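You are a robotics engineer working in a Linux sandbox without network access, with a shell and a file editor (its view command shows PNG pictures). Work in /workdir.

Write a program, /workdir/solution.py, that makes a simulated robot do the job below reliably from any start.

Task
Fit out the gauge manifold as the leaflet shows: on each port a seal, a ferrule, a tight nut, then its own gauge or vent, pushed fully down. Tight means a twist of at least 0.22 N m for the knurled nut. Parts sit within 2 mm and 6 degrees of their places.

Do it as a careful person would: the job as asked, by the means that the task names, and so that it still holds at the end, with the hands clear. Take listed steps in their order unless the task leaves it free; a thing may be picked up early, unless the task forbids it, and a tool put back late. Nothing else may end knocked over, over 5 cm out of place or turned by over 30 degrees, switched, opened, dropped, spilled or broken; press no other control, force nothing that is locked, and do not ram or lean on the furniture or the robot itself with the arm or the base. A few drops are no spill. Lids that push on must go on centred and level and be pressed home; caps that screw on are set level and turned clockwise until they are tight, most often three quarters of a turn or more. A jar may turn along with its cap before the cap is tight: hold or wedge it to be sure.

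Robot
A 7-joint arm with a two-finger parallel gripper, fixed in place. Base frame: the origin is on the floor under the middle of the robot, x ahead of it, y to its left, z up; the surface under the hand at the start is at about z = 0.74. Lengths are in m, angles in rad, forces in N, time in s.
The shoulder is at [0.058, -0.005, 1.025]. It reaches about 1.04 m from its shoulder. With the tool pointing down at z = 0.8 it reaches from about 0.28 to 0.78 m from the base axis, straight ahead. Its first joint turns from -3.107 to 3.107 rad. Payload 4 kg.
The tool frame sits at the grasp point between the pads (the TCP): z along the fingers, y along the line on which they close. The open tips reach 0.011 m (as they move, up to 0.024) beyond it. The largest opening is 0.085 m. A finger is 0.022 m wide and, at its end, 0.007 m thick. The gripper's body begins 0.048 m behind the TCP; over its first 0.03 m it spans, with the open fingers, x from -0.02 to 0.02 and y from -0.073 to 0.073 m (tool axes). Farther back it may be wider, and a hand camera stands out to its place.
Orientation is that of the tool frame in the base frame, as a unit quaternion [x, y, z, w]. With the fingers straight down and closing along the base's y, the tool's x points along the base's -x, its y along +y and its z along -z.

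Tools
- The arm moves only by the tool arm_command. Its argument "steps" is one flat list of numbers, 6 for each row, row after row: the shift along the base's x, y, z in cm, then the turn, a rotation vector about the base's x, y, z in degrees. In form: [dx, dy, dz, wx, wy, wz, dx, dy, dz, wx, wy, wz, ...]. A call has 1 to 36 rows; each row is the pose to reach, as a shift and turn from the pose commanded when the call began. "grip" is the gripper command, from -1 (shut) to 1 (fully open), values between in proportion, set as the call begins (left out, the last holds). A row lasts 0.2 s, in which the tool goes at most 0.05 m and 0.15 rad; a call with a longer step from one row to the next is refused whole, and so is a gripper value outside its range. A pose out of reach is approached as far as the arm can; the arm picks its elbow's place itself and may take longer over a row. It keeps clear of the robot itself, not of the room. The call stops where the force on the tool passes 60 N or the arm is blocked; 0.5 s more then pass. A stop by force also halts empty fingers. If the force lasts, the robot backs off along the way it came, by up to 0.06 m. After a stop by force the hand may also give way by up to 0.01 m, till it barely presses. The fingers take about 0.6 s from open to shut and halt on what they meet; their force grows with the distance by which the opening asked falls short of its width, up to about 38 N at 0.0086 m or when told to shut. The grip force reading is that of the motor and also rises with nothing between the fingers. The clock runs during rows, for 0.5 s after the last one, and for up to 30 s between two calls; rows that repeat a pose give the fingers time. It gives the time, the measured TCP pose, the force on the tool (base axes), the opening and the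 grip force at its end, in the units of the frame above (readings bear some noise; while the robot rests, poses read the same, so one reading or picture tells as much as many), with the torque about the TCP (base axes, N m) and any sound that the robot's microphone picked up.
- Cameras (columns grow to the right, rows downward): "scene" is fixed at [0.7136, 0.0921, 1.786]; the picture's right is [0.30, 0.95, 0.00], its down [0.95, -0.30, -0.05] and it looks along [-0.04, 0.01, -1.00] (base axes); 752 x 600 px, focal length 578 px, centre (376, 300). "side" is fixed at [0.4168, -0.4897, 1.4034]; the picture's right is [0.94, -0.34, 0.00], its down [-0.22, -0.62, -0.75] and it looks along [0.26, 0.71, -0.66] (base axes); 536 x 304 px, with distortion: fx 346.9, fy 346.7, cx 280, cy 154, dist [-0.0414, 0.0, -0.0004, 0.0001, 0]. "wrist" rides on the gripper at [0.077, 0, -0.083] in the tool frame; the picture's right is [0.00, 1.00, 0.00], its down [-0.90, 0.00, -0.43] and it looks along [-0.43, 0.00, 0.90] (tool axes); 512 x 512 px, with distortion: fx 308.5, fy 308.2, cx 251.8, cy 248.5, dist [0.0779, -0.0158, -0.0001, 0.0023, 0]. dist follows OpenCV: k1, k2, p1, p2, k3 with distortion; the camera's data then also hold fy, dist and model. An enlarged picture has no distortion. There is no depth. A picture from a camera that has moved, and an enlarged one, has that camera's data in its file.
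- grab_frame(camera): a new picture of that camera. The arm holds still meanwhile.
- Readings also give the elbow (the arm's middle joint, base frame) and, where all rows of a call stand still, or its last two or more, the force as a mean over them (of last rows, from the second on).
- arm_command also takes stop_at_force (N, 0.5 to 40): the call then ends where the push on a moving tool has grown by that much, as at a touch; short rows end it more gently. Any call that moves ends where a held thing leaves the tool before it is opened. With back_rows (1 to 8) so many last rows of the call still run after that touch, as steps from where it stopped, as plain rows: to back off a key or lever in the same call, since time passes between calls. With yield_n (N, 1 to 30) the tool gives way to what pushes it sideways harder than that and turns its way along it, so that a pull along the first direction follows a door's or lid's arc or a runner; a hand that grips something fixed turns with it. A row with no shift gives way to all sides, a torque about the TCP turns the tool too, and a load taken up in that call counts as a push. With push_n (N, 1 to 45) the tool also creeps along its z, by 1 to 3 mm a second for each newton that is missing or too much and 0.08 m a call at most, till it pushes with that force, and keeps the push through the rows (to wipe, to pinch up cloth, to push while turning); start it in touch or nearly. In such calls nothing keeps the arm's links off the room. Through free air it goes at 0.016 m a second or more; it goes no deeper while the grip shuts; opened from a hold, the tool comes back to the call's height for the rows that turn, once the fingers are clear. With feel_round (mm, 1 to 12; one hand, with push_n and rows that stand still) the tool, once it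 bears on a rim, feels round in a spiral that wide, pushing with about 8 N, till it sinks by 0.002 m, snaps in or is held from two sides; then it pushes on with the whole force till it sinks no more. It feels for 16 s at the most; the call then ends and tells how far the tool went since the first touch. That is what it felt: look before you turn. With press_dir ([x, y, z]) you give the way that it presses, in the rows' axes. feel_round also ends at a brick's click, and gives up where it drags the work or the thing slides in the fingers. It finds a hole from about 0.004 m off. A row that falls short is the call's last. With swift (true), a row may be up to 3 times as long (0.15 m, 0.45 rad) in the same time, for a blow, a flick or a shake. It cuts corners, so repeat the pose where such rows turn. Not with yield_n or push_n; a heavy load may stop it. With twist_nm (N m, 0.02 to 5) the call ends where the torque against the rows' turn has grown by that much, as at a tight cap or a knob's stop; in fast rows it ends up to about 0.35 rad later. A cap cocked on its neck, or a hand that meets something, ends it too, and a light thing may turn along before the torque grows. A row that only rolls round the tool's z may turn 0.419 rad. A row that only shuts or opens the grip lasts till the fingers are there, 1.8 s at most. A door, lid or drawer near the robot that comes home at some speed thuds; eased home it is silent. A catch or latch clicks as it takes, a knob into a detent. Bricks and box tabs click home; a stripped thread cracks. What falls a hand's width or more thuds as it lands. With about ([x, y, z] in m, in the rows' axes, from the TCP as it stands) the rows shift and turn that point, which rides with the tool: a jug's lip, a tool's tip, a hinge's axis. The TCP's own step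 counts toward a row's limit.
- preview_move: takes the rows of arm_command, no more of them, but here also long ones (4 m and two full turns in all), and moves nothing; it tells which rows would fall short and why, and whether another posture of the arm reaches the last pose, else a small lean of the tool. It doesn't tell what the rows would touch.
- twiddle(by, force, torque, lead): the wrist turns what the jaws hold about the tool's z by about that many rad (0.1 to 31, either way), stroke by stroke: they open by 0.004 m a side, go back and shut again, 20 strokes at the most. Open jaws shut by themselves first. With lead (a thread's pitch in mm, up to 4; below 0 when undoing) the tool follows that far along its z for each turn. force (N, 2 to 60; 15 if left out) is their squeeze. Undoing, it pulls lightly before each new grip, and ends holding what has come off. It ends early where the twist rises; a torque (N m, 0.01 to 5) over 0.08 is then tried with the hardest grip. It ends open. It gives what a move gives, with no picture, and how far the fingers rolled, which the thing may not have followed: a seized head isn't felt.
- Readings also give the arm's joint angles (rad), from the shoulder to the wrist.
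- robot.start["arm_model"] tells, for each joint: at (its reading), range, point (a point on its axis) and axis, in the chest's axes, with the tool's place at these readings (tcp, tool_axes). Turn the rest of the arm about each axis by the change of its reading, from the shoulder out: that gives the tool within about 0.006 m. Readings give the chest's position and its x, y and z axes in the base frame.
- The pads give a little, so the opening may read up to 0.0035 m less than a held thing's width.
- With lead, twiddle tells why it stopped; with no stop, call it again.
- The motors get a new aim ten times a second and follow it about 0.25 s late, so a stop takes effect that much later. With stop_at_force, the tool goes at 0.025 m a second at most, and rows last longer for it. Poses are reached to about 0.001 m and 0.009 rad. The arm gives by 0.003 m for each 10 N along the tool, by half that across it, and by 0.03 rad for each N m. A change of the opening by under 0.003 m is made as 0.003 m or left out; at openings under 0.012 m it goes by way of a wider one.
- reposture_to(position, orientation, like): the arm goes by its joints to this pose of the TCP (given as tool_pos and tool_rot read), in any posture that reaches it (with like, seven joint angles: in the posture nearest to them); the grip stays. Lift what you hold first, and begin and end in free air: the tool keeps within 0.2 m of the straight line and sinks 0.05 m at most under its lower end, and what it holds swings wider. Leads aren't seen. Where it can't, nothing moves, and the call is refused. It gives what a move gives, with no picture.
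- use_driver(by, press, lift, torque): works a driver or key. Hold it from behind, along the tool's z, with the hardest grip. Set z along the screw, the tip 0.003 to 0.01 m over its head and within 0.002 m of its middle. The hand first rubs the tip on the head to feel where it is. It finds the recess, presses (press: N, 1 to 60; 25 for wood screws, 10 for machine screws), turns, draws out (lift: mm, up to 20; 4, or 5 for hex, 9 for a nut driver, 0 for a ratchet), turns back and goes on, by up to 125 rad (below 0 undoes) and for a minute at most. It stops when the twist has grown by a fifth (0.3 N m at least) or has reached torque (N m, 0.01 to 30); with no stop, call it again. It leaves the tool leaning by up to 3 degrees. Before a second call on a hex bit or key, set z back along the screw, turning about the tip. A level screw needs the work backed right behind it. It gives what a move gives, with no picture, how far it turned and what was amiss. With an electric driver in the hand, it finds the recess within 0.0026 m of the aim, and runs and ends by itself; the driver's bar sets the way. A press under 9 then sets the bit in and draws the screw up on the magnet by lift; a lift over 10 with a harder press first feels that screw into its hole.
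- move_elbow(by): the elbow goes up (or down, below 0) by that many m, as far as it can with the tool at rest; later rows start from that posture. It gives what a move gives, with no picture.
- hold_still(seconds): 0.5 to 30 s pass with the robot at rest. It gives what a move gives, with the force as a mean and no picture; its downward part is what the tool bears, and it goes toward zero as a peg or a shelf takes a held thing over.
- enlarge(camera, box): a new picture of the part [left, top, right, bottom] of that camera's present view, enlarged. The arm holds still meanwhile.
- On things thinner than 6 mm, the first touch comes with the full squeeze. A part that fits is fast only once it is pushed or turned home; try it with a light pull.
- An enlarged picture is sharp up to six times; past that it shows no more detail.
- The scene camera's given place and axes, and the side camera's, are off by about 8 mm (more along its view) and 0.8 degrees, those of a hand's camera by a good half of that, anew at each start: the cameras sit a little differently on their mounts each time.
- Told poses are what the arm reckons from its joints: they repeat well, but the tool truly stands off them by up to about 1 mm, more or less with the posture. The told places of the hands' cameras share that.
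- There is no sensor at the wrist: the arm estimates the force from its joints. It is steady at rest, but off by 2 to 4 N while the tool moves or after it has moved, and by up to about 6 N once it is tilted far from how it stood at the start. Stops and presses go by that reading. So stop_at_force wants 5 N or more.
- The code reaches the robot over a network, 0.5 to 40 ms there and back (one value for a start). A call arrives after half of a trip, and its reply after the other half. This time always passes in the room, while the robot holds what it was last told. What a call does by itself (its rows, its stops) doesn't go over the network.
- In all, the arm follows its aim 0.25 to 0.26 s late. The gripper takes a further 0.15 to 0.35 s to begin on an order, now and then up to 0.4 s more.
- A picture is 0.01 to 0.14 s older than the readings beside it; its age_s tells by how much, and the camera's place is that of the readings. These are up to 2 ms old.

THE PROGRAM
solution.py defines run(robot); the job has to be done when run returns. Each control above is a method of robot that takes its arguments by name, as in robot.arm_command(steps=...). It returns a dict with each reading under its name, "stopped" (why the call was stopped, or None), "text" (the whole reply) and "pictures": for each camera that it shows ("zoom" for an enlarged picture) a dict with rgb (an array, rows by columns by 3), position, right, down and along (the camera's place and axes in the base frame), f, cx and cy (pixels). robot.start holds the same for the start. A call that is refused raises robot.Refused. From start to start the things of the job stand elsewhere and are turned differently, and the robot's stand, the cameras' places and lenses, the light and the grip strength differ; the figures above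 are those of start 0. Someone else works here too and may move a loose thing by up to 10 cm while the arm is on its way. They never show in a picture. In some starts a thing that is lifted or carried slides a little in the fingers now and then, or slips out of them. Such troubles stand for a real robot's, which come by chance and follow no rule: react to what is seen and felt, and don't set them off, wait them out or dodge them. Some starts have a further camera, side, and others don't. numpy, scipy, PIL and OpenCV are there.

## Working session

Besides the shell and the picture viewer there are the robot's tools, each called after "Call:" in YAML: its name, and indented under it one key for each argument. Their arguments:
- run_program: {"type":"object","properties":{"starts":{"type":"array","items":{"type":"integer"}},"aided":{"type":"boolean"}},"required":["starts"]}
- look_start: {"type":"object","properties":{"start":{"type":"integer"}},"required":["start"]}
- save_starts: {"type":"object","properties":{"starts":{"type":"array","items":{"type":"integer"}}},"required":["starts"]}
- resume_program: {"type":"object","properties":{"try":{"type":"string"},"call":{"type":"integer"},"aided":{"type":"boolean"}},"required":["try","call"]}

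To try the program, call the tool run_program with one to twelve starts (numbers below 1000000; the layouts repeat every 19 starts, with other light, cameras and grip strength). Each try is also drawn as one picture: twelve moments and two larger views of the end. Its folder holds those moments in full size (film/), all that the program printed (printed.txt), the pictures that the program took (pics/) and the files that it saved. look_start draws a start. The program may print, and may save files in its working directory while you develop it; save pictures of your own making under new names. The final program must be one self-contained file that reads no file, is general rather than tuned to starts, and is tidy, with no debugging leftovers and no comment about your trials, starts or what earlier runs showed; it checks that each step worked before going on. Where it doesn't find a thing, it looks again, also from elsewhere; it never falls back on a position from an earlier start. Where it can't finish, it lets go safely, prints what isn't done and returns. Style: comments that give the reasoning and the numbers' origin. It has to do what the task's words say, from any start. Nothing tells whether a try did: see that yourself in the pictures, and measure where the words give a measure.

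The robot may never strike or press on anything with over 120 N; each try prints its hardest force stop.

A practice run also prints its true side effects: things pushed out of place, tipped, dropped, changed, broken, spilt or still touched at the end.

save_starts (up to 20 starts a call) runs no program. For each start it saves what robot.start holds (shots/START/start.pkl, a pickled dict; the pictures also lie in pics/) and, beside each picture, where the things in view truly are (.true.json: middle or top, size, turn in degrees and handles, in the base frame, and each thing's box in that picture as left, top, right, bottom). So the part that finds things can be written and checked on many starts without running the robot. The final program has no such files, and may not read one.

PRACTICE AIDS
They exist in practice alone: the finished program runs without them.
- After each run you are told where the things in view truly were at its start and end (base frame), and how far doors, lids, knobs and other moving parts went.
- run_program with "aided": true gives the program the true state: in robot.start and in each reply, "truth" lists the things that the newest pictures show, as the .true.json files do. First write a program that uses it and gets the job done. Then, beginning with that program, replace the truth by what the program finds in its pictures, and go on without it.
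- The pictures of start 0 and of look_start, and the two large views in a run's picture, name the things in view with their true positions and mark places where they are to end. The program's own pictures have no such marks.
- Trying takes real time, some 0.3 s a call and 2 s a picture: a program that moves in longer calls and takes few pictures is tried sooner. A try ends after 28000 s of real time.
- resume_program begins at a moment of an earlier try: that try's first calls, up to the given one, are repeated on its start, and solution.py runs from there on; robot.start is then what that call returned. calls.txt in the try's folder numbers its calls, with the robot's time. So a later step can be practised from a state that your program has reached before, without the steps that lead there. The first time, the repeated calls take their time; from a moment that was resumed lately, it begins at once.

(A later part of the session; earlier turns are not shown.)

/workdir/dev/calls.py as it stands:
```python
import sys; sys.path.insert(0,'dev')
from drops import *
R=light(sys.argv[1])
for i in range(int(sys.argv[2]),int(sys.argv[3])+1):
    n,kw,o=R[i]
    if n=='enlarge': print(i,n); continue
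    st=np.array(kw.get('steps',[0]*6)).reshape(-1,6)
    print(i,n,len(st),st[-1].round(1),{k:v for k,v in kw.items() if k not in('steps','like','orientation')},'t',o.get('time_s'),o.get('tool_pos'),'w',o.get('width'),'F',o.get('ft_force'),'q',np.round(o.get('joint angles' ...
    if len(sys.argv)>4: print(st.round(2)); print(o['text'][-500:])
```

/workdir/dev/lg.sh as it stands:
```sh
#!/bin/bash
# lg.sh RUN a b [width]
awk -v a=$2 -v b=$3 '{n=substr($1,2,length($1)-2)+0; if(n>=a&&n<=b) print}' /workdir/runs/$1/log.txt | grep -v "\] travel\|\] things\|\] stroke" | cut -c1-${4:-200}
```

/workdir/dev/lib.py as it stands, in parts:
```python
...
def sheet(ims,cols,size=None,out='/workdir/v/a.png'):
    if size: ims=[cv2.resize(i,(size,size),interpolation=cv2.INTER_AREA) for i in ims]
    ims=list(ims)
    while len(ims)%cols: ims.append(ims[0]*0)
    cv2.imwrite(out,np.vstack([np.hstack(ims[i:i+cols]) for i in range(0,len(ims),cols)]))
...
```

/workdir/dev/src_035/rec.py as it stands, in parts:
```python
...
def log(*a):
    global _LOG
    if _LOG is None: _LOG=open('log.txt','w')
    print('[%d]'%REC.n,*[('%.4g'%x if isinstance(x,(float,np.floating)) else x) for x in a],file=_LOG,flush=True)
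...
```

```bash
cd /workdir; dev/lg.sh 036_start59 0 140 220; python3 dev/calls.py 036_start59 28 42; cat runs/036_start59/printed.txt | tail; ls runs/036_start59 | grep -v "^[pd]0\|^[pd]1\|state"
```

```text
[20] cal [  -2.51    0.84    2.84    4.1    -6.57   -1.36  634.52  208.74  739.82 1567.87] miss [-0.  -0.   0.  -0.   0.2 -0.3  0.3 -0.3  0.1  0.2  0.   0.1 -0.2 -0.  -0.2 -0.2  0.1  0.2  0.1  0.3 -0.2 -0.  -0.1  0. ]
[23] ridges [(82, -0.07), (172, 2.5)]
[23] board 1.274
[27] rack 1.187 [0.6444 0.508  0.7398]
[27] leaflet 0.8797 [0.7863 0.2693 0.7398] -88.67
[27] search [] []
[27] ===== seal 0
[27] plan seal [ 0.65   -0.0603  0.7568] tilt 0 higher 0 room 9.768 21.77 cost 0.3191
[29] plan seal [ 0.6513 -0.0615  0.7568] tilt 0 higher 0 room 9.768 21.77 cost 0.1135
[31] measure seal [ 0.6497 -0.061   0.7548] [-1.5625  0.5     0.    ] 2.995 
[32] descend [0.1643 0.2097 0.4824] [ 1.3 -0.4  1.2] 
[33] grip 0.0131 21.9 [ 1.  -0.4  1.3]
[34] STOP [  -1.9982    1.3097 -109.8176] 8 [-0.18  0.95 -0.16  1.25  0.15  0.95 -0.14] [-0.1   0.94  0.    1.26  0.    0.95 -0.04] [-0.1, -1.1, 0.5] stopped in row 1: the force on the tool passed its limit at 60 N (the 
[34] TROUBLE stopped in row 1: the force on the tool passed its limit at 60 N (the readings are from after the stop); the commanded pose is now the measured one
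[39] seal 0 0
[39] inspect seal None
[41] search [] []
[41] plan seal [ 0.71   -0.0678  0.7568] tilt 0 higher 0 room 9.768 21.77 cost 0.224
[43] plan seal [ 0.7113 -0.0703  0.7568] tilt 0 higher 0 room 9.768 21.77 cost 0.1135
[45] measure seal [ 0.7098 -0.0693  0.7548] [-1.5     0.9688  0.    ] 2.539 
[46] descend [0.7018 0.291  0.1824] [ 0.6 -0.9  0.8] 
[47] grip 0.004 2.3 [ 3.1 -1.8  7.5]
[47] TROUBLE the fingers missed the seal
[49] resync True [-5.0982  0.6597 -9.1176]
[50] resync False [-5.0982  0.5597 -9.4176]
[53] plan seal [ 0.7125 -0.059   0.7568] tilt 0 higher 0 room 9.768 21.77 cost 0.1388
[55] plan seal [ 0.7138 -0.059   0.7568] tilt 0 higher 0 room 9.768 21.77 cost 0.1135
[57] measure seal [ 0.7146 -0.0568  0.7548] [0.8125 2.1719 0.    ] 1.033 
[58] descend [-0.2107  0.0379  0.1824] [-0.5 -1.9  0.4] 
[59] grip 0.004 0 [-0.7 -0.9  0. ]
[59] TROUBLE the fingers missed the seal
[65] strays seal [(array([ 0.7143, -0.0509,  0.7457]), -140, np.False_)]
[65] righting seal [ 0.7143 -0.0509  0.7457] steep False flip False rise 1.5 0 tilt 0 0 seat [0.4353 0.4893 0.7398]
[68] descend [0.3197 0.268  0.0031] [ 0.8 -1.8  0.7] 
[69] pinch 0.0125 41.2 [ 0.6 -1.8  0.4]
[73] descend [ 0.0549 -0.3235  0.2824] [-1.2 -0.2  1.6] 
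[78] plan seal [0.436  0.489  0.7418] tilt 0 higher 0 room 83 21.77 cost 0.05255
[80] plan seal [0.4359 0.4905 0.7418] tilt 0 higher 0 room 84.57 21.77 cost 0.02779
[82] measure seal [0.4354 0.4899 0.7398] [-0.4375 -0.6094  0.    ] 1.913 
[83] descend [ 0.5514 -0.353  -0.3176] [-0.3 -0.8  1.5] 
[84] grip 0.0128 35.4 [-0.5 -1.2  1.6]
[85] TEST DROP seal 0 [0.4359 0.4904 0.8892]
[88] TROUBLE test drop
[91] plan seal [0.4355 0.4888 0.7418] tilt 0 higher 0 room 83.86 21.77 cost 0.05189
[93] plan seal [0.4361 0.4891 0.7418] tilt 0 higher 0 room 83.86 21.77 cost 0.02778
[95] measure seal [0.4355 0.4887 0.7398] [-0.5469 -0.3437  0.    ] 2.024 
[96] descend [0.053  0.3888 0.2824] [-0.2 -0.7  1.1] 
[97] grip 0.0125 34.3 [-0.4 -0.2  2.9]
[99] STOP [0.0449 0.2749 0.3512] 14 [-0.05  0.7  -0.31  1.35  0.22  1.11  0.24] [ 0.13  0.68  0.    1.36 -0.    1.1   0.4 ] [0.1, -0.5, 0.9] stopped in row 14: the held thing left the tool; the commanded pose is
[99] TROUBLE stopped in row 14: the held thing left the tool; the commanded pose is now the measured one
[102] plan seal [ 0.6998 -0.1283  0.7568] tilt 0 higher 0 room 9.768 21.77 cost 0.2047
[104] plan seal [ 0.702  -0.1294  0.7568] tilt 0 higher 0 room 9.768 21.77 cost 0.1145
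[106] measure seal [ 0.7005 -0.129   0.7548] [-1.5312  0.3594  0.    ] 2.846 
[107] descend [0.383  0.6254 0.3824] [-0.4 -0.5  1.5] 
[108] grip 0.0128 31.1 [ 0.  -0.4  1.5]
[109] STOP [ 0.0518  0.4847 -0.5176] 8 [-0.23  0.98 -0.09  0.8   0.08  1.37 -0.  ] [-0.2   0.97  0.    0.8  -0.    1.37  0.03] [-1.1, -0.6, 0.9] stopped in row 8: the held thing left the tool; the commanded pose is 
[109] TROUBLE stopped in row 8: the held thing left the tool; the commanded pose is now the measured one
[114] seal 0 0
[114] inspect seal None
[117] strays seal [(array([0.6585, 0.3014, 0.7696]), -90, np.True_)]
[119] search [] []
[119] plan seal [ 0.7045 -0.1231  0.7568] tilt 0 higher 0 room 9.768 21.77 cost 0.1681
[121] plan seal [ 0.7083 -0.1281  0.7568] tilt 0 higher 0 room 9.768 21.77 cost 0.1144
[123] measure seal [ 0.7045 -0.1287  0.7548] [-3.7656 -0.5938  0.    ] 0.8058 
[123] TROUBLE the seal does not lie as it seemed to
[128] strays seal [(array([ 0.7061, -0.1228,  0.7457]), 169, np.True_)]
[128] righting seal [ 0.7061 -0.1228  0.7457] steep True flip False rise 1.5 [0.    0.007 0.   ] tilt 40 0 seat [0.4353 0.4893 0.7398]
[131] descend [ 0.7909 -0.0715  7.1921] [ 0.5 -0.9  1.4] stopped in row 11: the force on the tool changed by as much as was asked; the commanded pose now lies on the row's line, as far along as the tool got
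[132] pinch 0.0024 35.1 [ 0.  -1.5  4. ]
[136] descend [-1.1948  0.4468  1.6782] [-2.8 -1.4  4.8] 
28 arm_command 17 [  8.8 -50.4 -19.1 -10.7  35.5 -47.9] {'grip': 0.3176470588235296} t 49.7 [0.6497, -0.0601, 0.8888] w 0.056 F [0.2, -0.9, 1.7] q [-0.19  0.81 -0.18  1.16  0.14  1.19 -0.13] 
29 enlarge
30 arm_command 7 [ 0.1 -0.1 -8.9  0.  -0.  -0.1] {'grip': -0.15294117647058825} t 52.4 [0.6504, -0.0614, 0.7996] w 0.036 F [0.5, -0.2, 1.8] q [-0.18  0.92 -0.16  1.24  0.15  0.99 -0.14] 
31 enlarge
32 arm_command 11 [-0.1  0.  -2.2  0.  -0.   0. ] {'stop_at_force': 7} t 55.2 [0.6499, -0.0608, 0.7785] w 0.036 F [1.3, -0.4, 1.2] q [-0.18  0.95 -0.15  1.26  0.16  0.94 -0.15] 
33 arm_command 1 [0 0 0 0 0 0] {'grip': -0.9105882352941177} t 56.3 [0.65, -0.0607, 0.779] w 0.0131 F [1.0, -0.4, 1.3] q [-0.18  0.95 -0.15  1.26  0.16  0.95 -0.15] 
34 arm_command 8 [ 0.1 -0.1 11.   0.1 -0.   0.1] {} t 56.9 [0.6493, -0.0602, 0.7788] w 0.0045 F [-0.1, -1.1, 0.5] q [-0.18  0.95 -0.16  1.25  0.15  0.95 -0.14] stopped in row 1: the force on the tool passed its limit at 
35 arm_command 1 [0 0 0 0 0 0] {'grip': -0.15294117647058825} t 58.0 [0.6504, -0.0604, 0.7798] w 0.0365 F [0.1, -1.0, 1.0] q [-0.18  0.94 -0.15  1.26  0.16  0.94 -0.15] 
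36 arm_command 10 [ -1.9   0.2  19.4  -2.7 -22.1   2.5] {} t 60.5 [0.6309, -0.0579, 0.9746] w 0.0365 F [-0.9, -1.0, 0.8] q [-0.23  0.45 -0.19  1.61  0.15  0.71 -0.12] 
37 enlarge
38 arm_command 7 [-2.2 14.3 -7.6 -0.   2.1 14.6] {} t 62.8 [0.6088, 0.0854, 0.898] w 0.0365 F [-0.3, -1.2, 0.1] q [ 0.01  0.53 -0.21  1.75  0.22  0.53 -0.19] 
39 enlarge
40 arm_command 7 [ 6.8 11.8  9.6  0.4 -1.9  9.4] {} t 64.7 [0.6769, 0.2029, 0.9943] w 0.0365 F [0.5, -0.6, 1.2] q [ 0.17  0.61 -0.27  1.28  0.22  0.9  -0.15] 
41 enlarge
42 arm_command 10 [  3.3 -27.1 -10.5  -2.   22.1 -25.9] {'grip': 0.3176470588235296} t 68.1 [0.7107, -0.0683, 0.889] w 0.0563 F [0.8, -0.1, 0.8] q [-0.16  0.97 -0.16  0.82  0.13  1.35 -0.1 ] 
Not done on port 1 from the end cap: seal, ferrule, nut, tightening, vent fitting
calls 780 wall 1634
calls.txt
film
film.png
fits.pkl
log.txt
pics
printed.txt
rec.pkl
solution.py
```

```bash
cd /workdir; dev/lg.sh 036_start59 140 420 200; python3 - <<'E'
import sys; sys.path.insert(0,'dev')
from lib import *
fs=['d0031','p0037_zoom','p0043_zoom','d0045','d0057','p0065_zoom','d0106','p0111_zoom','p0121_zoom','d0123','p0128_zoom','p0126_zoom']
sheet([cv2.imread(f'runs/036_start59/{f}.jpg') for f in fs if os.path.exists(f'runs/036_start59/{f}.jpg')],4,360)
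E
```

```text
[141] descend [ 0.3144  0.2784 -0.661 ] [-0.6 -0.6  1. ] 
[144] plan seal [0.4362 0.5078 0.7418] tilt 0 higher 0 room 90.38 21.77 cost 0.05775
[146] plan seal [0.4376 0.5096 0.7418] tilt 0 higher 0 room 89.28 21.77 cost 0.02823
[148] measure seal [0.4368 0.5083 0.7398] [-0.8437 -1.3125  0.    ] 1.937 
[149] descend [0.4424 0.2212 0.1824] [-1.3 -0.7  1.4] 
[150] grip 0.0029 0 [-0.4 -0.3  5.5]
[150] TROUBLE the fingers missed the seal
[156] strays seal [(array([0.4373, 0.5083, 0.7398]), -81, np.False_)]
[156] righting seal [0.4373 0.5083 0.7398] steep False flip False rise 0 0 tilt 0 0 seat [0.4353 0.4893 0.7398]
[159] descend [-0.0908 -0.0726  0.0824] [-0.6 -0.7  0.9] 
[160] pinch 0.0125 40.5 [ 0.3 -0.3  2.8]
[164] descend [-0.1451 -0.3235 -0.0176] [ 0.  -0.1  1.8] 
[169] plan seal [0.4344 0.4887 0.7418] tilt 0 higher 0 room 84.73 21.77 cost 0.05216
[171] plan seal [0.4354 0.4893 0.7418] tilt 0 higher 0 room 84.73 21.77 cost 0.02786
[173] measure seal [0.4348 0.4892 0.7398] [-0.5938 -0.0312  0.    ] 2.022 
[174] descend [-0.0319  0.168   0.5824] [-0.3 -0.1  1.1] 
[175] grip 0.0024 5.8 [0.  1.5 8.8]
[175] TROUBLE the fingers missed the seal
[177] resync True [-1.5256 -1.9632 -5.9176]
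[178] resync False [-1.4256 -2.0632 -6.1176]
[181] ===== seal 1
[181] plan seal [0.4221 0.4994 0.7418] tilt 0 higher 0 room 100 21.77 cost 0.04832
[183] plan seal [0.4228 0.501  0.7418] tilt 0 higher 0 room 99.15 21.77 cost 0.02197
[185] measure seal [0.422  0.4997 0.7398] [-0.8125 -1.3906  0.    ] 2.021 
[186] descend [ 0.0375  0.0424 -0.1176] [-0.6  0.   1.9] 
[187] grip 0.0125 31.4 [ 0.  -0.2  2.2]
[188] TEST DROP seal 0 [0.4235 0.5008 0.8888]
[191] TROUBLE test drop
[194] plan seal [0.4295 0.4979 0.7418] tilt 0 higher 0 room 91.14 21.77 cost 0.04714
[196] plan seal [0.4301 0.4992 0.7418] tilt 0 higher 0 room 90.67 21.77 cost 0.02147
[198] measure seal [0.43   0.4986 0.7398] [-0.1094 -0.6406  0.    ] 2.019 
[199] descend [-0.1989  0.0101 -0.2176] [ 0.1 -0.1  1.4] 
[200] grip 0.0125 28 [ 0.4 -0.1  2.2]
[203] hold seal w 0.0125 [ 0.5  -0.27 -0.  ] 4.347 | [ 0.47 -0.27  0.  ] pitch 1.641 5.274 tilt -0.2941 TRUE [-0.8 -0.5  0.4] tilt 179
[204] port 1 port [0.1875 0.0375 0.    ] 5.144
[206] descend [ 0.2003 -0.161  -0.2778] [-0.1 -0.2  1.2] 
[211] seal 1 0
[211] inspect seal [0. 0. 0.]
[211] ===== seal 2
[211] plan seal [ 0.657  -0.0731  0.7568] tilt 0 higher 0 room 6.229 21.77 cost 0.8136
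[213] plan seal [ 0.6553 -0.038   0.7568] tilt 0 higher 0 room 9.768 21.77 cost 0.1358
[215] plan seal [ 0.6553 -0.0355  0.7568] tilt 0 higher 0 room 9.768 21.77 cost 0.1255
[217] measure seal [ 0.658  -0.0336  0.7548] [2.7031 1.875  0.    ] 1.101 
[218] descend [-0.5013 -0.2653  0.1824] [-0.7 -1.1  1.7] 
[219] grip 0.004 0.1 [-0.6 -0.8  0. ]
[219] TROUBLE the fingers missed the seal
[225] strays seal [(array([ 0.6517, -0.0338,  0.7457]), -174, np.False_)]
[225] righting seal [ 0.6517 -0.0338  0.7457] steep False flip False rise 1.5 0 tilt -40 0 seat [0.4353 0.4893 0.7398]
[228] descend [1.1051 0.9264 1.5804] [0.3 1.8 4.4] 
[229] pinch 0.012 40.2 [-0.5 -0.9  1. ]
[233] descend [ 0.4006 -0.1576 -0.0218] [0.2 0.7 2.3] 
[238] plan seal [0.4333 0.4914 0.7418] tilt 0 higher 0 room 83.35 21.77 cost 0.04026
[240] plan seal [0.4347 0.4922 0.7418] tilt 0 higher 0 room 82.3 21.77 cost 0.01564
[242] measure seal [0.4335 0.4916 0.7398] [-1.1563 -0.6719  0.    ] 2.069 
[243] descend [ 0.0741  0.234  -0.2176] [-0.2 -0.7  0.9] 
[244] grip 0.0125 33.1 [-0.3 -0.6  1.3]
[247] hold seal w 0.0125 [ 1.04  0.   -0.  ] 3.975 | [ 0.98 -0.01  0.  ] pitch 1.172 4.328 tilt 0.1863 TRUE [ 0.2 -0.4  0.7] tilt 179
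[248] port 2 port [ 0.1625 -0.1     0.    ] 5.103
[250] descend [-0.3236  0.3894 -0.6   ] [0.7 0.3 0.7] 
[255] seal 1 0
[255] inspect seal [0. 0. 0.]
[255] ===== seal 3
[255] plan seal [ 0.629  -0.108   0.7568] tilt 0 higher 0 room 9.768 21.77 cost 0.2665
[257] plan seal [ 0.6297 -0.1091  0.7568] tilt 0 higher 0 room 9.768 21.77 cost 0.1297
[259] measure seal [ 0.6289 -0.1087  0.7548] [-0.8125  0.4687  0.    ] 2.895 
[260] descend [-0.3607  0.366   0.4824] [-1.2 -0.2  2.2] 
[261] grip 0.0019 5.6 [-0.8  0.1  4.5]
[261] TROUBLE the fingers missed the seal
[265] plan seal [ 0.6359 -0.0929  0.7568] tilt 0 higher 0 room 9.768 21.77 cost 0.1548
[267] plan seal [ 0.6384 -0.0929  0.7568] tilt 0 higher 0 room 9.768 21.77 cost 0.1275
[269] measure seal [ 0.6391 -0.0945  0.7548] [ 0.7031 -1.625   0.    ] 1.302 
[270] descend [-0.0263  0.4097  0.1824] [ 0.9 -0.5  2.1] 
[271] grip 0.004 0.1 [ 0.9 -0.7  1.9]
[271] TROUBLE the fingers missed the seal
[277] strays seal [(array([ 0.6372, -0.0875,  0.7457]), 172, np.False_)]
[277] righting seal [ 0.6372 -0.0875  0.7457] steep False flip False rise 1.5 0 tilt 0 0 seat [0.4353 0.4893 0.7398]
[280] descend [ 0.347  -0.4065  0.2033] [-0.3 -0.9  1.2] 
[281] pinch 0.0128 40.9 [-0.1 -1.   1.6]
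[285] descend [ 0.1549 -0.1235  0.0824] [-1.7 -1.2  1.8] 
[290] plan seal [0.435  0.4893 0.7418] tilt 0 higher 0 room 82.01 21.77 cost 0.03403
[292] plan seal [0.4362 0.4904 0.7418] tilt 0 higher 0 room 81.14 21.77 cost 0.009523
[294] measure seal [0.435  0.4891 0.7398] [-1.1875 -1.2656  0.    ] 1.999 
[295] descend [ 0.1279 -0.2038  0.0824] [-0.6 -0.8  2.3] 
[296] grip 0.0035 0.1 [-0.7  0.6  1.8]
[296] TROUBLE the fingers missed the seal
[300] plan seal [0.4293 0.4962 0.7418] tilt 0 higher 0 room 86.59 21.77 cost 0.035
[302] plan seal [0.4288 0.497  0.7418] tilt 0 higher 0 room 86.95 21.77 cost 0.009455
[304] measure seal [0.4282 0.4965 0.7398] [-0.6406 -0.5     0.    ] 2.032 
[305] descend [ 0.1944 -0.2117 -0.1176] [0.2 0.  1.2] 
[306] grip 0.0125 31.4 [-0.5  0.5  1.2]
[309] hold seal w 0.0125 [ 1.21 -0.11  0.  ] 4.545 | [ 1.21 -0.12  0.  ] pitch 0.7031 4.694 tilt -0.3463 TRUE [-0.2 -0.7  0.4] tilt 1
[310] port 3 port [ 0.025 -0.025  0.   ] 5.402
[312] descend [-0.041  -0.0591  0.0017] [0.  0.4 1.2] 
[317] seal 1 0
[317] inspect seal [0. 0. 0.]
[317] ===== ferrule 0
[317] ===== ferrule 1
[317] plan ferrule [0.5526 0.412  0.7448] tilt 0 higher 0 room 15.77 21.74 cost 0.05738
[319] plan ferrule [0.5531 0.4112 0.7448] tilt 0 higher 0 room 15.78 21.74 cost 0.006876
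[321] measure ferrule [0.5522 0.4115 0.7398] [-0.8906  0.2969  0.    ] 2.884 
[322] descend [0.2048 0.215  0.0071] [-0.3 -0.2  2.1] 
[323] grip 0.0272 40.1 [-0.3  0.2  2.1]
[325] TEST DROP ferrule 0.85 [0.6292 0.2056 0.8963]
[328] TROUBLE test drop
[333] inspect ferrule None
[336] strays ferrule [(array([0.629 , 0.1942, 0.7958]), 14, np.True_)]
[339] strays ferrule []
[342] strays ferrule [(array([0.61  , 0.8414, 0.7398]), -1, np.True_)]
[345] strays ferrule [(array([0.6316, 0.1937, 0.7948]), 5, np.True_)]
[348] strays ferrule [(array([0.6279, 0.1984, 0.7948]), 0, np.True_)]
[351] strays ferrule [(array([0.6285, 0.1917, 0.7947]), -177, np.False_)]
[354] strays ferrule [(array([0.6221, 0.9213, 0.7398]), 42, np.True_)]
[357] strays ferrule []
[360] strays ferrule []
[363] strays ferrule []
[363] search [] [('ferrule', array([0.6285, 0.1917, 0.7997]))]
[365] strays ferrule [(array([0.6299, 0.1948, 0.7954]), 11, np.True_)]
[365] righting ferrule [0.6299 0.1948 0.7954] steep True flip False rise 0 0 tilt 0 0 seat [0.4352 0.4293 0.7398]
[368] descend [ 0.4054 -0.3678 -0.0579] [-1.5  0.2  1. ] 
[369] pinch 0.0272 41.1 [-1.4  0.5  1.3]
[373] descend [0.1306 0.4763 2.4071] [-1.4  0.3  5.7] 
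[380] inspect ferrule None
[383] strays ferrule []
[386] strays ferrule []
[389] strays ferrule [(array([0.436 , 0.4235, 0.7398]), 30, np.True_), (array([0.6105, 0.8416, 0.7398]), 0, np.True_)]
[392] strays ferrule [(array([0.4338, 0.4351, 0.7398]), -20, np.False_)]
[395] strays ferrule []
[398] strays ferrule [(array([0.4297, 0.4327, 0.7398]), 158, np.True_)]
[401] strays ferrule [(array([0.4292, 0.4279, 0.7398]), -12, np.False_), (array([0.6222, 0.9212, 0.7398]), -138, np.True_)]
[404] strays ferrule [(array([0.432 , 0.4296, 0.7398]), -36, np.False_)]
[407] strays ferrule []
[410] strays ferrule []
[410] search [] [('ferrule', array([0.432 , 0.4296, 0.7448]))]
[412] strays ferrule [(array([0.4345, 0.4296, 0.7398]), -20, np.True_)]
[412] righting ferrule [0.4345 0.4296 0.7398] steep True flip False rise 0 0 tilt 0 0 seat [0.4352 0.4293 0.7398]
[415] descend [ 0.0751 -0.0009  0.1071] [-1.1 -1.1  1.3] 
[416] pinch 0.0099 40.7 [-1.1 -0.9  1.4]
[420] descend [-0.0694  0.0763 -0.2929] [-1.4 -0.3  1.7] 
```

View /workdir/v/a.png

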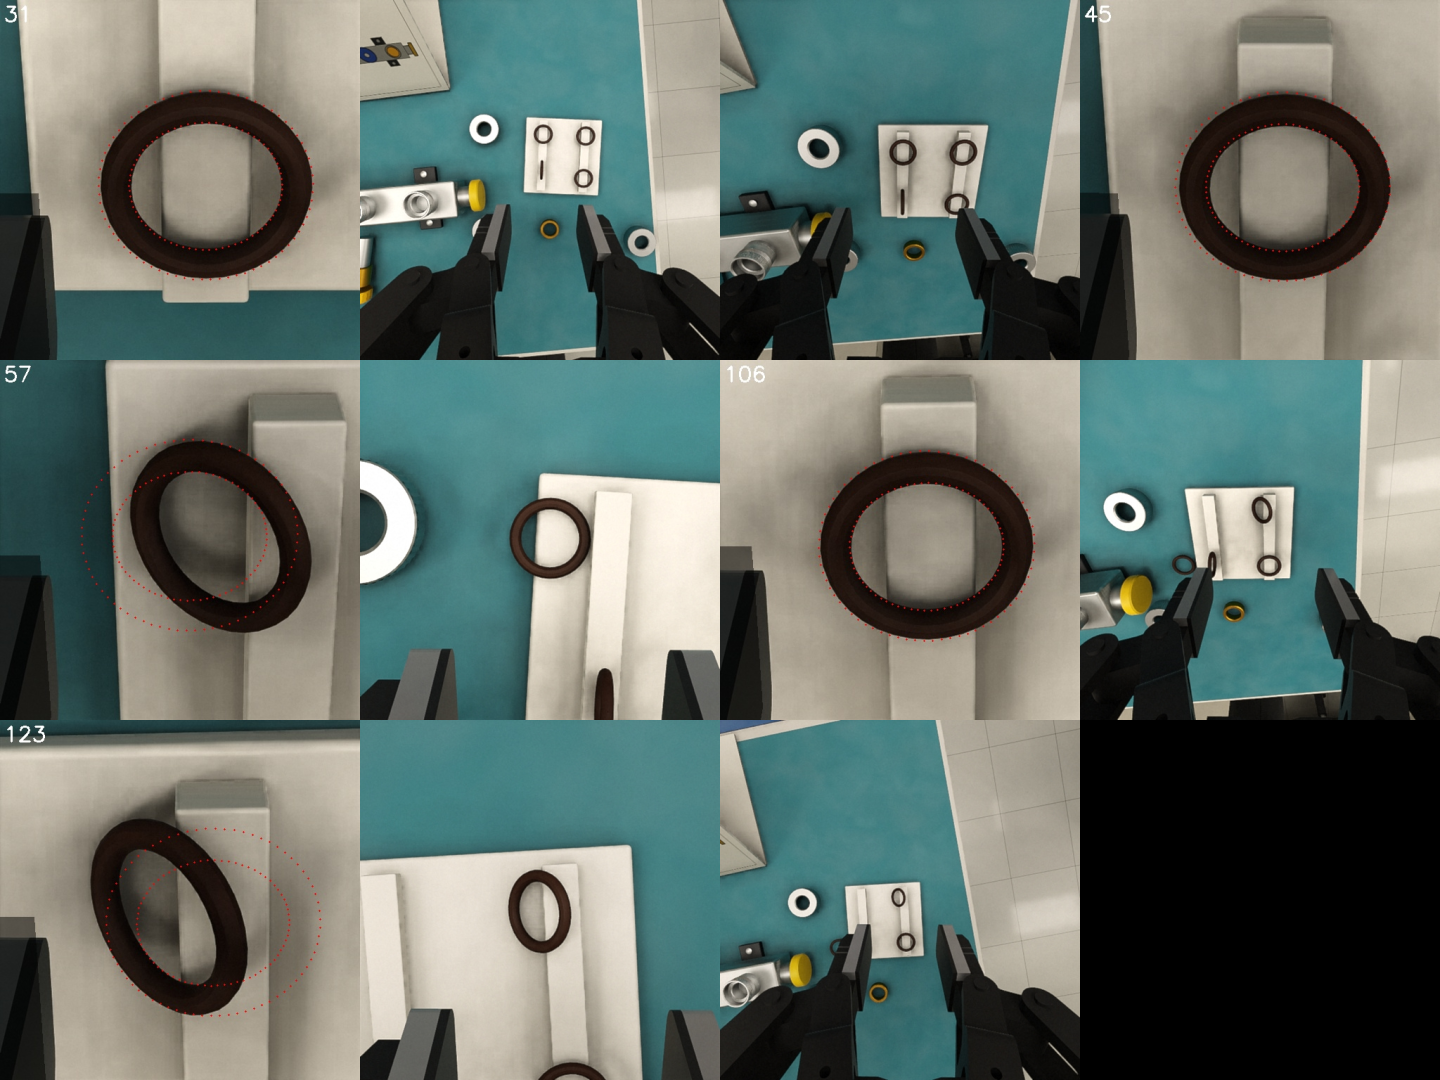

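```bash
cd /workdir; cat > dev/t16.py <<'E'
import sys,glob,re
import numpy as np
for d in sorted(glob.glob('runs/03[0-9]_*')+glob.glob('runs/02[6-9]_*')):
    try: L=open(d+'/log.txt').read().split('\n')
    except: continue
    out=[]; tilt=None; mx=max([float(l.split()[3]) for l in L if '] grip' in l] or [0])
    for i,l in enumerate(L):
        if '] plan seal' in l: tilt=l.split('tilt')[1].split()[0]; 
        if '] measure seal' in l:
            z=float(re.findall(r'[-\d.]+',l.split('[')[2])[2]); sc=float(l.split(']')[-1].split()[0])
            g=[x for x in L[i+1:i+3] if '] grip' in x]
            if g and sc>1.5:
                nxt=[x for x in L[i+3:i+8] if 'travel' not in x][:3]
                bad=any('TROUBLE' in x and 'test drop' not in x for x in nxt)
                dz=float(re.findall(r'[-\d.e]+',L[i+1].split('[')[2])[2])
                out.append('%s%s t%s %.1f/%s dz%.1f'%('**' if bad else '','R' if z>0.75 else 'M',tilt,float(g[0].split()[2])*1000,g[0].split()[3],dz))
    print(d[5:],mx,' | '.join(out))
E
python3 dev/t16.py
```

```text
026_start0 36.9 R t0 13.1/28.3 dz0.1 | R t0 13.1/29.8 dz-0.5 | R t0 13.1/30.3 dz-0.3 | R t0 13.1/30.6 dz-0.4
026_start7 20.1 R t0 13.1/16.2 dz-0.1 | R t0 13.1/17.9 dz0.0 | R t0 13.1/15.8 dz0.2 | R t0 13.1/17.6 dz-0.3
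029_start1 30.9 R t0 13.3/23.6 dz-0.3 | R t0 13.3/24.4 dz0.1 | R t0 13.3/24.5 dz0.2 | R t0 13.3/23.9 dz0.2
029_start10 35.6 R t0 12.9/26.5 dz-0.0 | R t0 12.9/28.5 dz-0.4 | R t0 12.9/29.3 dz0.1 | R t0 12.9/28.6 dz-0.1
029_start12 24.9 R t0 13.1/19.6 dz-0.2 | R t0 13.1/23.1 dz0.1 | R t0 13.1/24.1 dz0.7 | R t0 13.1/19.6 dz0.3
029_start18 29.8 R t0 13.3/22.9 dz0.1 | R t0 13.3/23.6 dz0.0 | **R t0 4.1/0.1 dz-0.1 | R t0 13.3/23.3 dz-0.1 | R t0 12.8/23.5 dz-0.5
029_start2 38.6 R t0 12.7/28.8 dz-0.2 | R t0 12.7/31 dz-0.1 | R t0 12.7/31.9 dz0.4 | R t0 12.7/31.8 dz0.4
029_start3 42.6 R t0 13.0/31.2 dz0.3 | R t0 13.0/34.8 dz-0.5 | R t0 13.0/35.3 dz-0.6 | R t0 13.0/35.6 dz-0.3
029_start5 22.8 R t0 13.2/18.5 dz-0.3 | R t0 13.2/21.1 dz-0.2 | **R t0 4.4/0 dz-0.4 | R t0 13.2/21.3 dz-0.2 | R t0 13.2/18.1 dz-0.3
029_start6 33.7 R t0 13.2/24.8 dz0.0 | R t0 13.2/26.6 dz0.0 | R t0 13.2/27.4 dz0.3 | R t0 13.2/26.1 dz-0.9
031_start19 22.3 R t0 13.1/21.1 dz-0.3 | R t0 13.1/22.1 dz0.4 | R t0 13.1/22.3 dz-0.3 | R t0 13.1/20.6 dz-0.2
031_start20 37.9 R t0 12.9/32.1 dz-0.1 | R t0 12.9/37.9 dz0.0 | R t0 12.9/35.4 dz0.5 | R t0 12.9/33.2 dz-0.2
031_start21 24.8 R t0 13.2/21.1 dz-0.5 | R t0 13.2/24.8 dz-0.7 | R t0 13.2/21.1 dz-0.5 | R t0 13.2/23.2 dz-0.2
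031_start22 22.7 R t0 13.2/22.7 dz0.0 | R t0 13.2/22.3 dz-0.2 | R t0 13.2/22.1 dz-0.2 | R t0 12.7/22.1 dz-0.1
031_start23 20.7 R t0 13.2/17.4 dz-0.4 | R t0 13.2/20.7 dz-0.2 | R t0 13.2/17.2 dz0.0 | R t0 13.2/19.6 dz0.2
031_start24 25.2 R t0 13.2/24.8 dz0.1 | R t0 13.2/25.2 dz-0.3 | R t0 13.2/25.2 dz0.0 | R t0 13.2/24.1 dz-0.4
031_start25 31.7 R t0 13.1/29 dz0.1 | R t0 13.1/31.7 dz-0.2 | R t0 13.1/29 dz-0.3 | R t0 13.1/30.5 dz-0.3
031_start26 22.3 R t0 13.3/19 dz0.0 | R t0 13.3/22 dz0.2 | R t0 13.3/19.8 dz-0.1 | R t0 13.3/22.3 dz-0.2
031_start27 19.1 R t0 13.2/18.2 dz0.1 | R t0 13.2/18.8 dz0.0 | R t0 13.2/17.9 dz-0.3 | **R t0 13.2/19.1 dz0.0 | **M t-10 4.0/0 dz1.1
031_start28 24.7 R t0 13.3/23.6 dz-0.0 | R t0 13.3/23.1 dz-0.0 | R t0 13.3/24.3 dz0.4 | R t0 13.3/24.7 dz-0.1
032_start20 34.4 R t0 12.9/34.4 dz0.2
033_start18 23.9 R t0 13.3/23.9 dz-0.1
034_start29 38.3 **R t0 12.8/28.6 dz-0.2 | R t0 12.8/33.6 dz-0.4 | R t0 12.8/30.1 dz-0.3 | R t0 12.8/32.4 dz0.5
034_start30 31.5 R t0 12.9/24 dz-0.1 | R t0 12.9/25.3 dz-0.3 | R t0 12.9/26.2 dz-0.6 | R t0 12.9/24.1 dz-0.3
034_start31 42.7 R t0 12.8/31.6 dz0.1 | R t0 12.8/31.7 dz0.0 | R t0 12.8/38.1 dz0.0 | R t0 12.8/35.7 dz0.3
034_start32 23.7 R t0 13.2/19.2 dz0.4 | R t0 13.2/21.9 dz-0.4 | R t0 13.2/22.4 dz-0.4 | R t0 13.2/19 dz-0.0
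034_start33 32.7 R t0 12.8/25.4 dz0.4 | R t0 12.8/25.6 dz-0.5 | R t0 12.8/28.2 dz-0.3 | M t0 12.5/25.3 dz0.7 | R t0 12.8/27.2 dz-0.0
034_start34 30.8 R t0 13.2/23.2 dz0.1 | R t0 12.9/25.4 dz0.4 | R t0 12.9/25.1 dz-0.2 | R t0 12.9/26.2 dz-0.1
034_start35 41.7 R t0 13.3/30.5 dz0.3 | R t0 12.9/33.6 dz-0.2 | R t0 12.9/34.6 dz-0.5 | R t10 13.3/34.6 dz0.1
034_start36 37.3 R t0 13.3/27.8 dz-0.0 | R t0 13.3/30.2 dz0.2 | R t0 12.7/31 dz-0.3 | R t0 13.3/29.6 dz0.4
034_start37 27.8 R t0 13.3/22.2 dz0.4 | R t0 13.3/21.3 dz-0.2 | R t0 13.3/21.4 dz-0.5 | R t0 13.3/25.9 dz0.2
034_start38 33.9 R t0 13.2/28.8 dz-0.2 | R t0 13.2/28.8 dz-0.3 | R t0 13.2/31.1 dz-0.0 | R t0 13.2/30.3 dz-0.0
034_start39 35.5 R t0 13.3/26.5 dz-0.4 | R t0 13.3/26.4 dz0.1 | R t0 13.3/26.7 dz-0.2 | R t0 13.3/28.1 dz0.3
034_start40 41.8 R t0 12.8/30.6 dz-0.1 | R t0 12.8/32.6 dz-0.2 | R t0 12.8/32.5 dz-0.1 | R t0 12.8/34.9 dz-0.7
035_start30 31.6 R t0 12.9/24.2 dz-0.3 | R t0 12.9/24.1 dz0.3
035_start32 23.7 R t0 13.2/19 dz0.5 | R t0 13.2/21.4 dz-0.4 | R t0 13.2/19.5 dz0.2
035_start33 32.6 R t0 12.8/24.6 dz0.2 | R t0 12.8/25.1 dz0.1 | R t0 12.8/25.8 dz-0.2 | **R t0 3.5/0.1 dz0.4
035_start34 31.0 R t0 13.2/23.1 dz0.1 | R t0 12.9/23.7 dz-0.3 | R t0 12.9/26 dz-0.6 | R t0 13.2/23.1 dz0.0
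035_start35 41.6 R t0 12.9/31.9 dz-0.3 | R t0 13.3/33 dz-0.1 | R t0 12.9/33.3 dz-0.5 | R t10 13.3/34 dz0.1
035_start36 0 
035_start38 30.9 
035_start39 35.3 R t0 13.3/26.4 dz-0.6 | **R t0 13.3/28.3 dz-0.3 | **R t0 4.1/0.1 dz0.1 | **R t0 4.4/0 dz0.1
036_start41 34.3 R t0 13.3/30.6 dz-0.0 | R t0 13.3/34.3 dz0.2 | R t0 13.3/33.7 dz-0.3
036_start42 42.4 R t0 12.7/31 dz0.0 | R t0 12.7/35.2 dz0.2 | R t0 12.7/38 dz0.2 | R t0 12.7/36.3 dz0.1 | R t0 12.3/36.4 dz-0.4 | **M t0 12.7/32.8 dz-0.3 | M t0 12.3/34.5 dz0.2
036_start43 34.2 R t0 13.2/25.9 dz-0.2 | R t0 13.2/25.8 dz-0.1 | R t0 13.2/30.1 dz0.4 | R t0 13.2/26.3 dz-0.2 | R t0 13.2/26.8 dz-0.2 | M t0 13.2/30 dz-0.2
036_start44 28.0 R t0 13.2/21.6 dz-0.1 | R t0 13.2/21.7 dz-0.4 | R t0 13.2/22.1 dz-0.1 | R t0 13.2/21.8 dz-0.0 | M t0 13.2/22 dz0.1 | M t0 13.2/21.3 dz0.3
036_start45 40.7 R t0 13.3/30.3 dz-0.3 | R t0 13.3/32.3 dz0.6 | R t0 13.3/33.1 dz-0.5 | R t0 13.3/32.7 dz-0.6
036_start46 32.4 R t0 13.3/24.5 dz-0.1 | R t0 13.3/26.1 dz-0.3 | R t0 13.3/25.1 dz-0.1 | R t0 13.3/28.6 dz-0.2
036_start47 33.5 R t0 13.2/26.6 dz-0.1 | R t0 13.2/27.3 dz-0.4 | M t0 13.2/28.2 dz0.2 | M t0 13.2/29.3 dz-0.1 | R t0 13.2/26.4 dz0.4 | R t10 13.2/29.7 dz-0.5
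036_start48 21.6 R t0 13.7/18.2 dz-0.0 | R t0 13.2/19.9 dz0.1 | R t0 13.2/20.4 dz-0.3 | R t0 13.7/19.1 dz-0.0 | **M t0 3.6/0.1 dz-0.5 | M t0 13.7/17.9 dz-0.4 | M t0 13.2/21.3 dz0.1
036_start49 40.3 R t0 12.8/29.8 dz0.6 | M t0 12.8/33.6 dz-0.2 | **R t0 12.8/31.1 dz-0.3 | R t0 12.8/31.1 dz-0.2 | R t0 12.8/32.9 dz-0.1 | **M t0 18.0/0.7 dz-0.1 | M t0 12.4/31.1 dz-0.1 | M t0 12.8/33.1 dz-0.2
036_start50 24.9 R t0 13.2/20 dz-0.3 | R t0 13.2/21.5 dz-0.1 | R t0 13.2/21.3 dz0.2 | M t0 13.2/22.5 dz0.4 | R t0 13.2/19.3 dz-0.1 | M t0 12.8/20.6 dz0.9
036_start56 30.8 R t0 13.3/27.4 dz0.1 | R t0 13.3/26.6 dz-0.3 | R t0 13.3/25.8 dz-0.3 | R t0 12.9/25.7 dz-0.3 | M t0 13.3/29.7 dz0.0 | **M t0 12.9/30.8 dz0.5 | M t0 12.9/27.5 dz0.5
036_start59 40.7 **R t0 13.1/21.9 dz0.5 | **R t0 4.0/2.3 dz0.2 | M t0 12.8/35.4 dz-0.3 | **M t0 12.5/34.3 dz0.3 | **R t0 12.8/31.1 dz0.4 | **M t0 2.9/0 dz0.2 | **M t0 2.4/5.8 dz0.6 | M t0 12.5/31.4 dz-0.1 | M t0 12.5/28 dz-0.2 | M t0 12.5/33.1 dz-0.2 | **R t0 1.9/5.6 dz0.5 | **M t0 3.5/0.1 dz0.1 | M t0 12.5/31.4 dz-0.1
```

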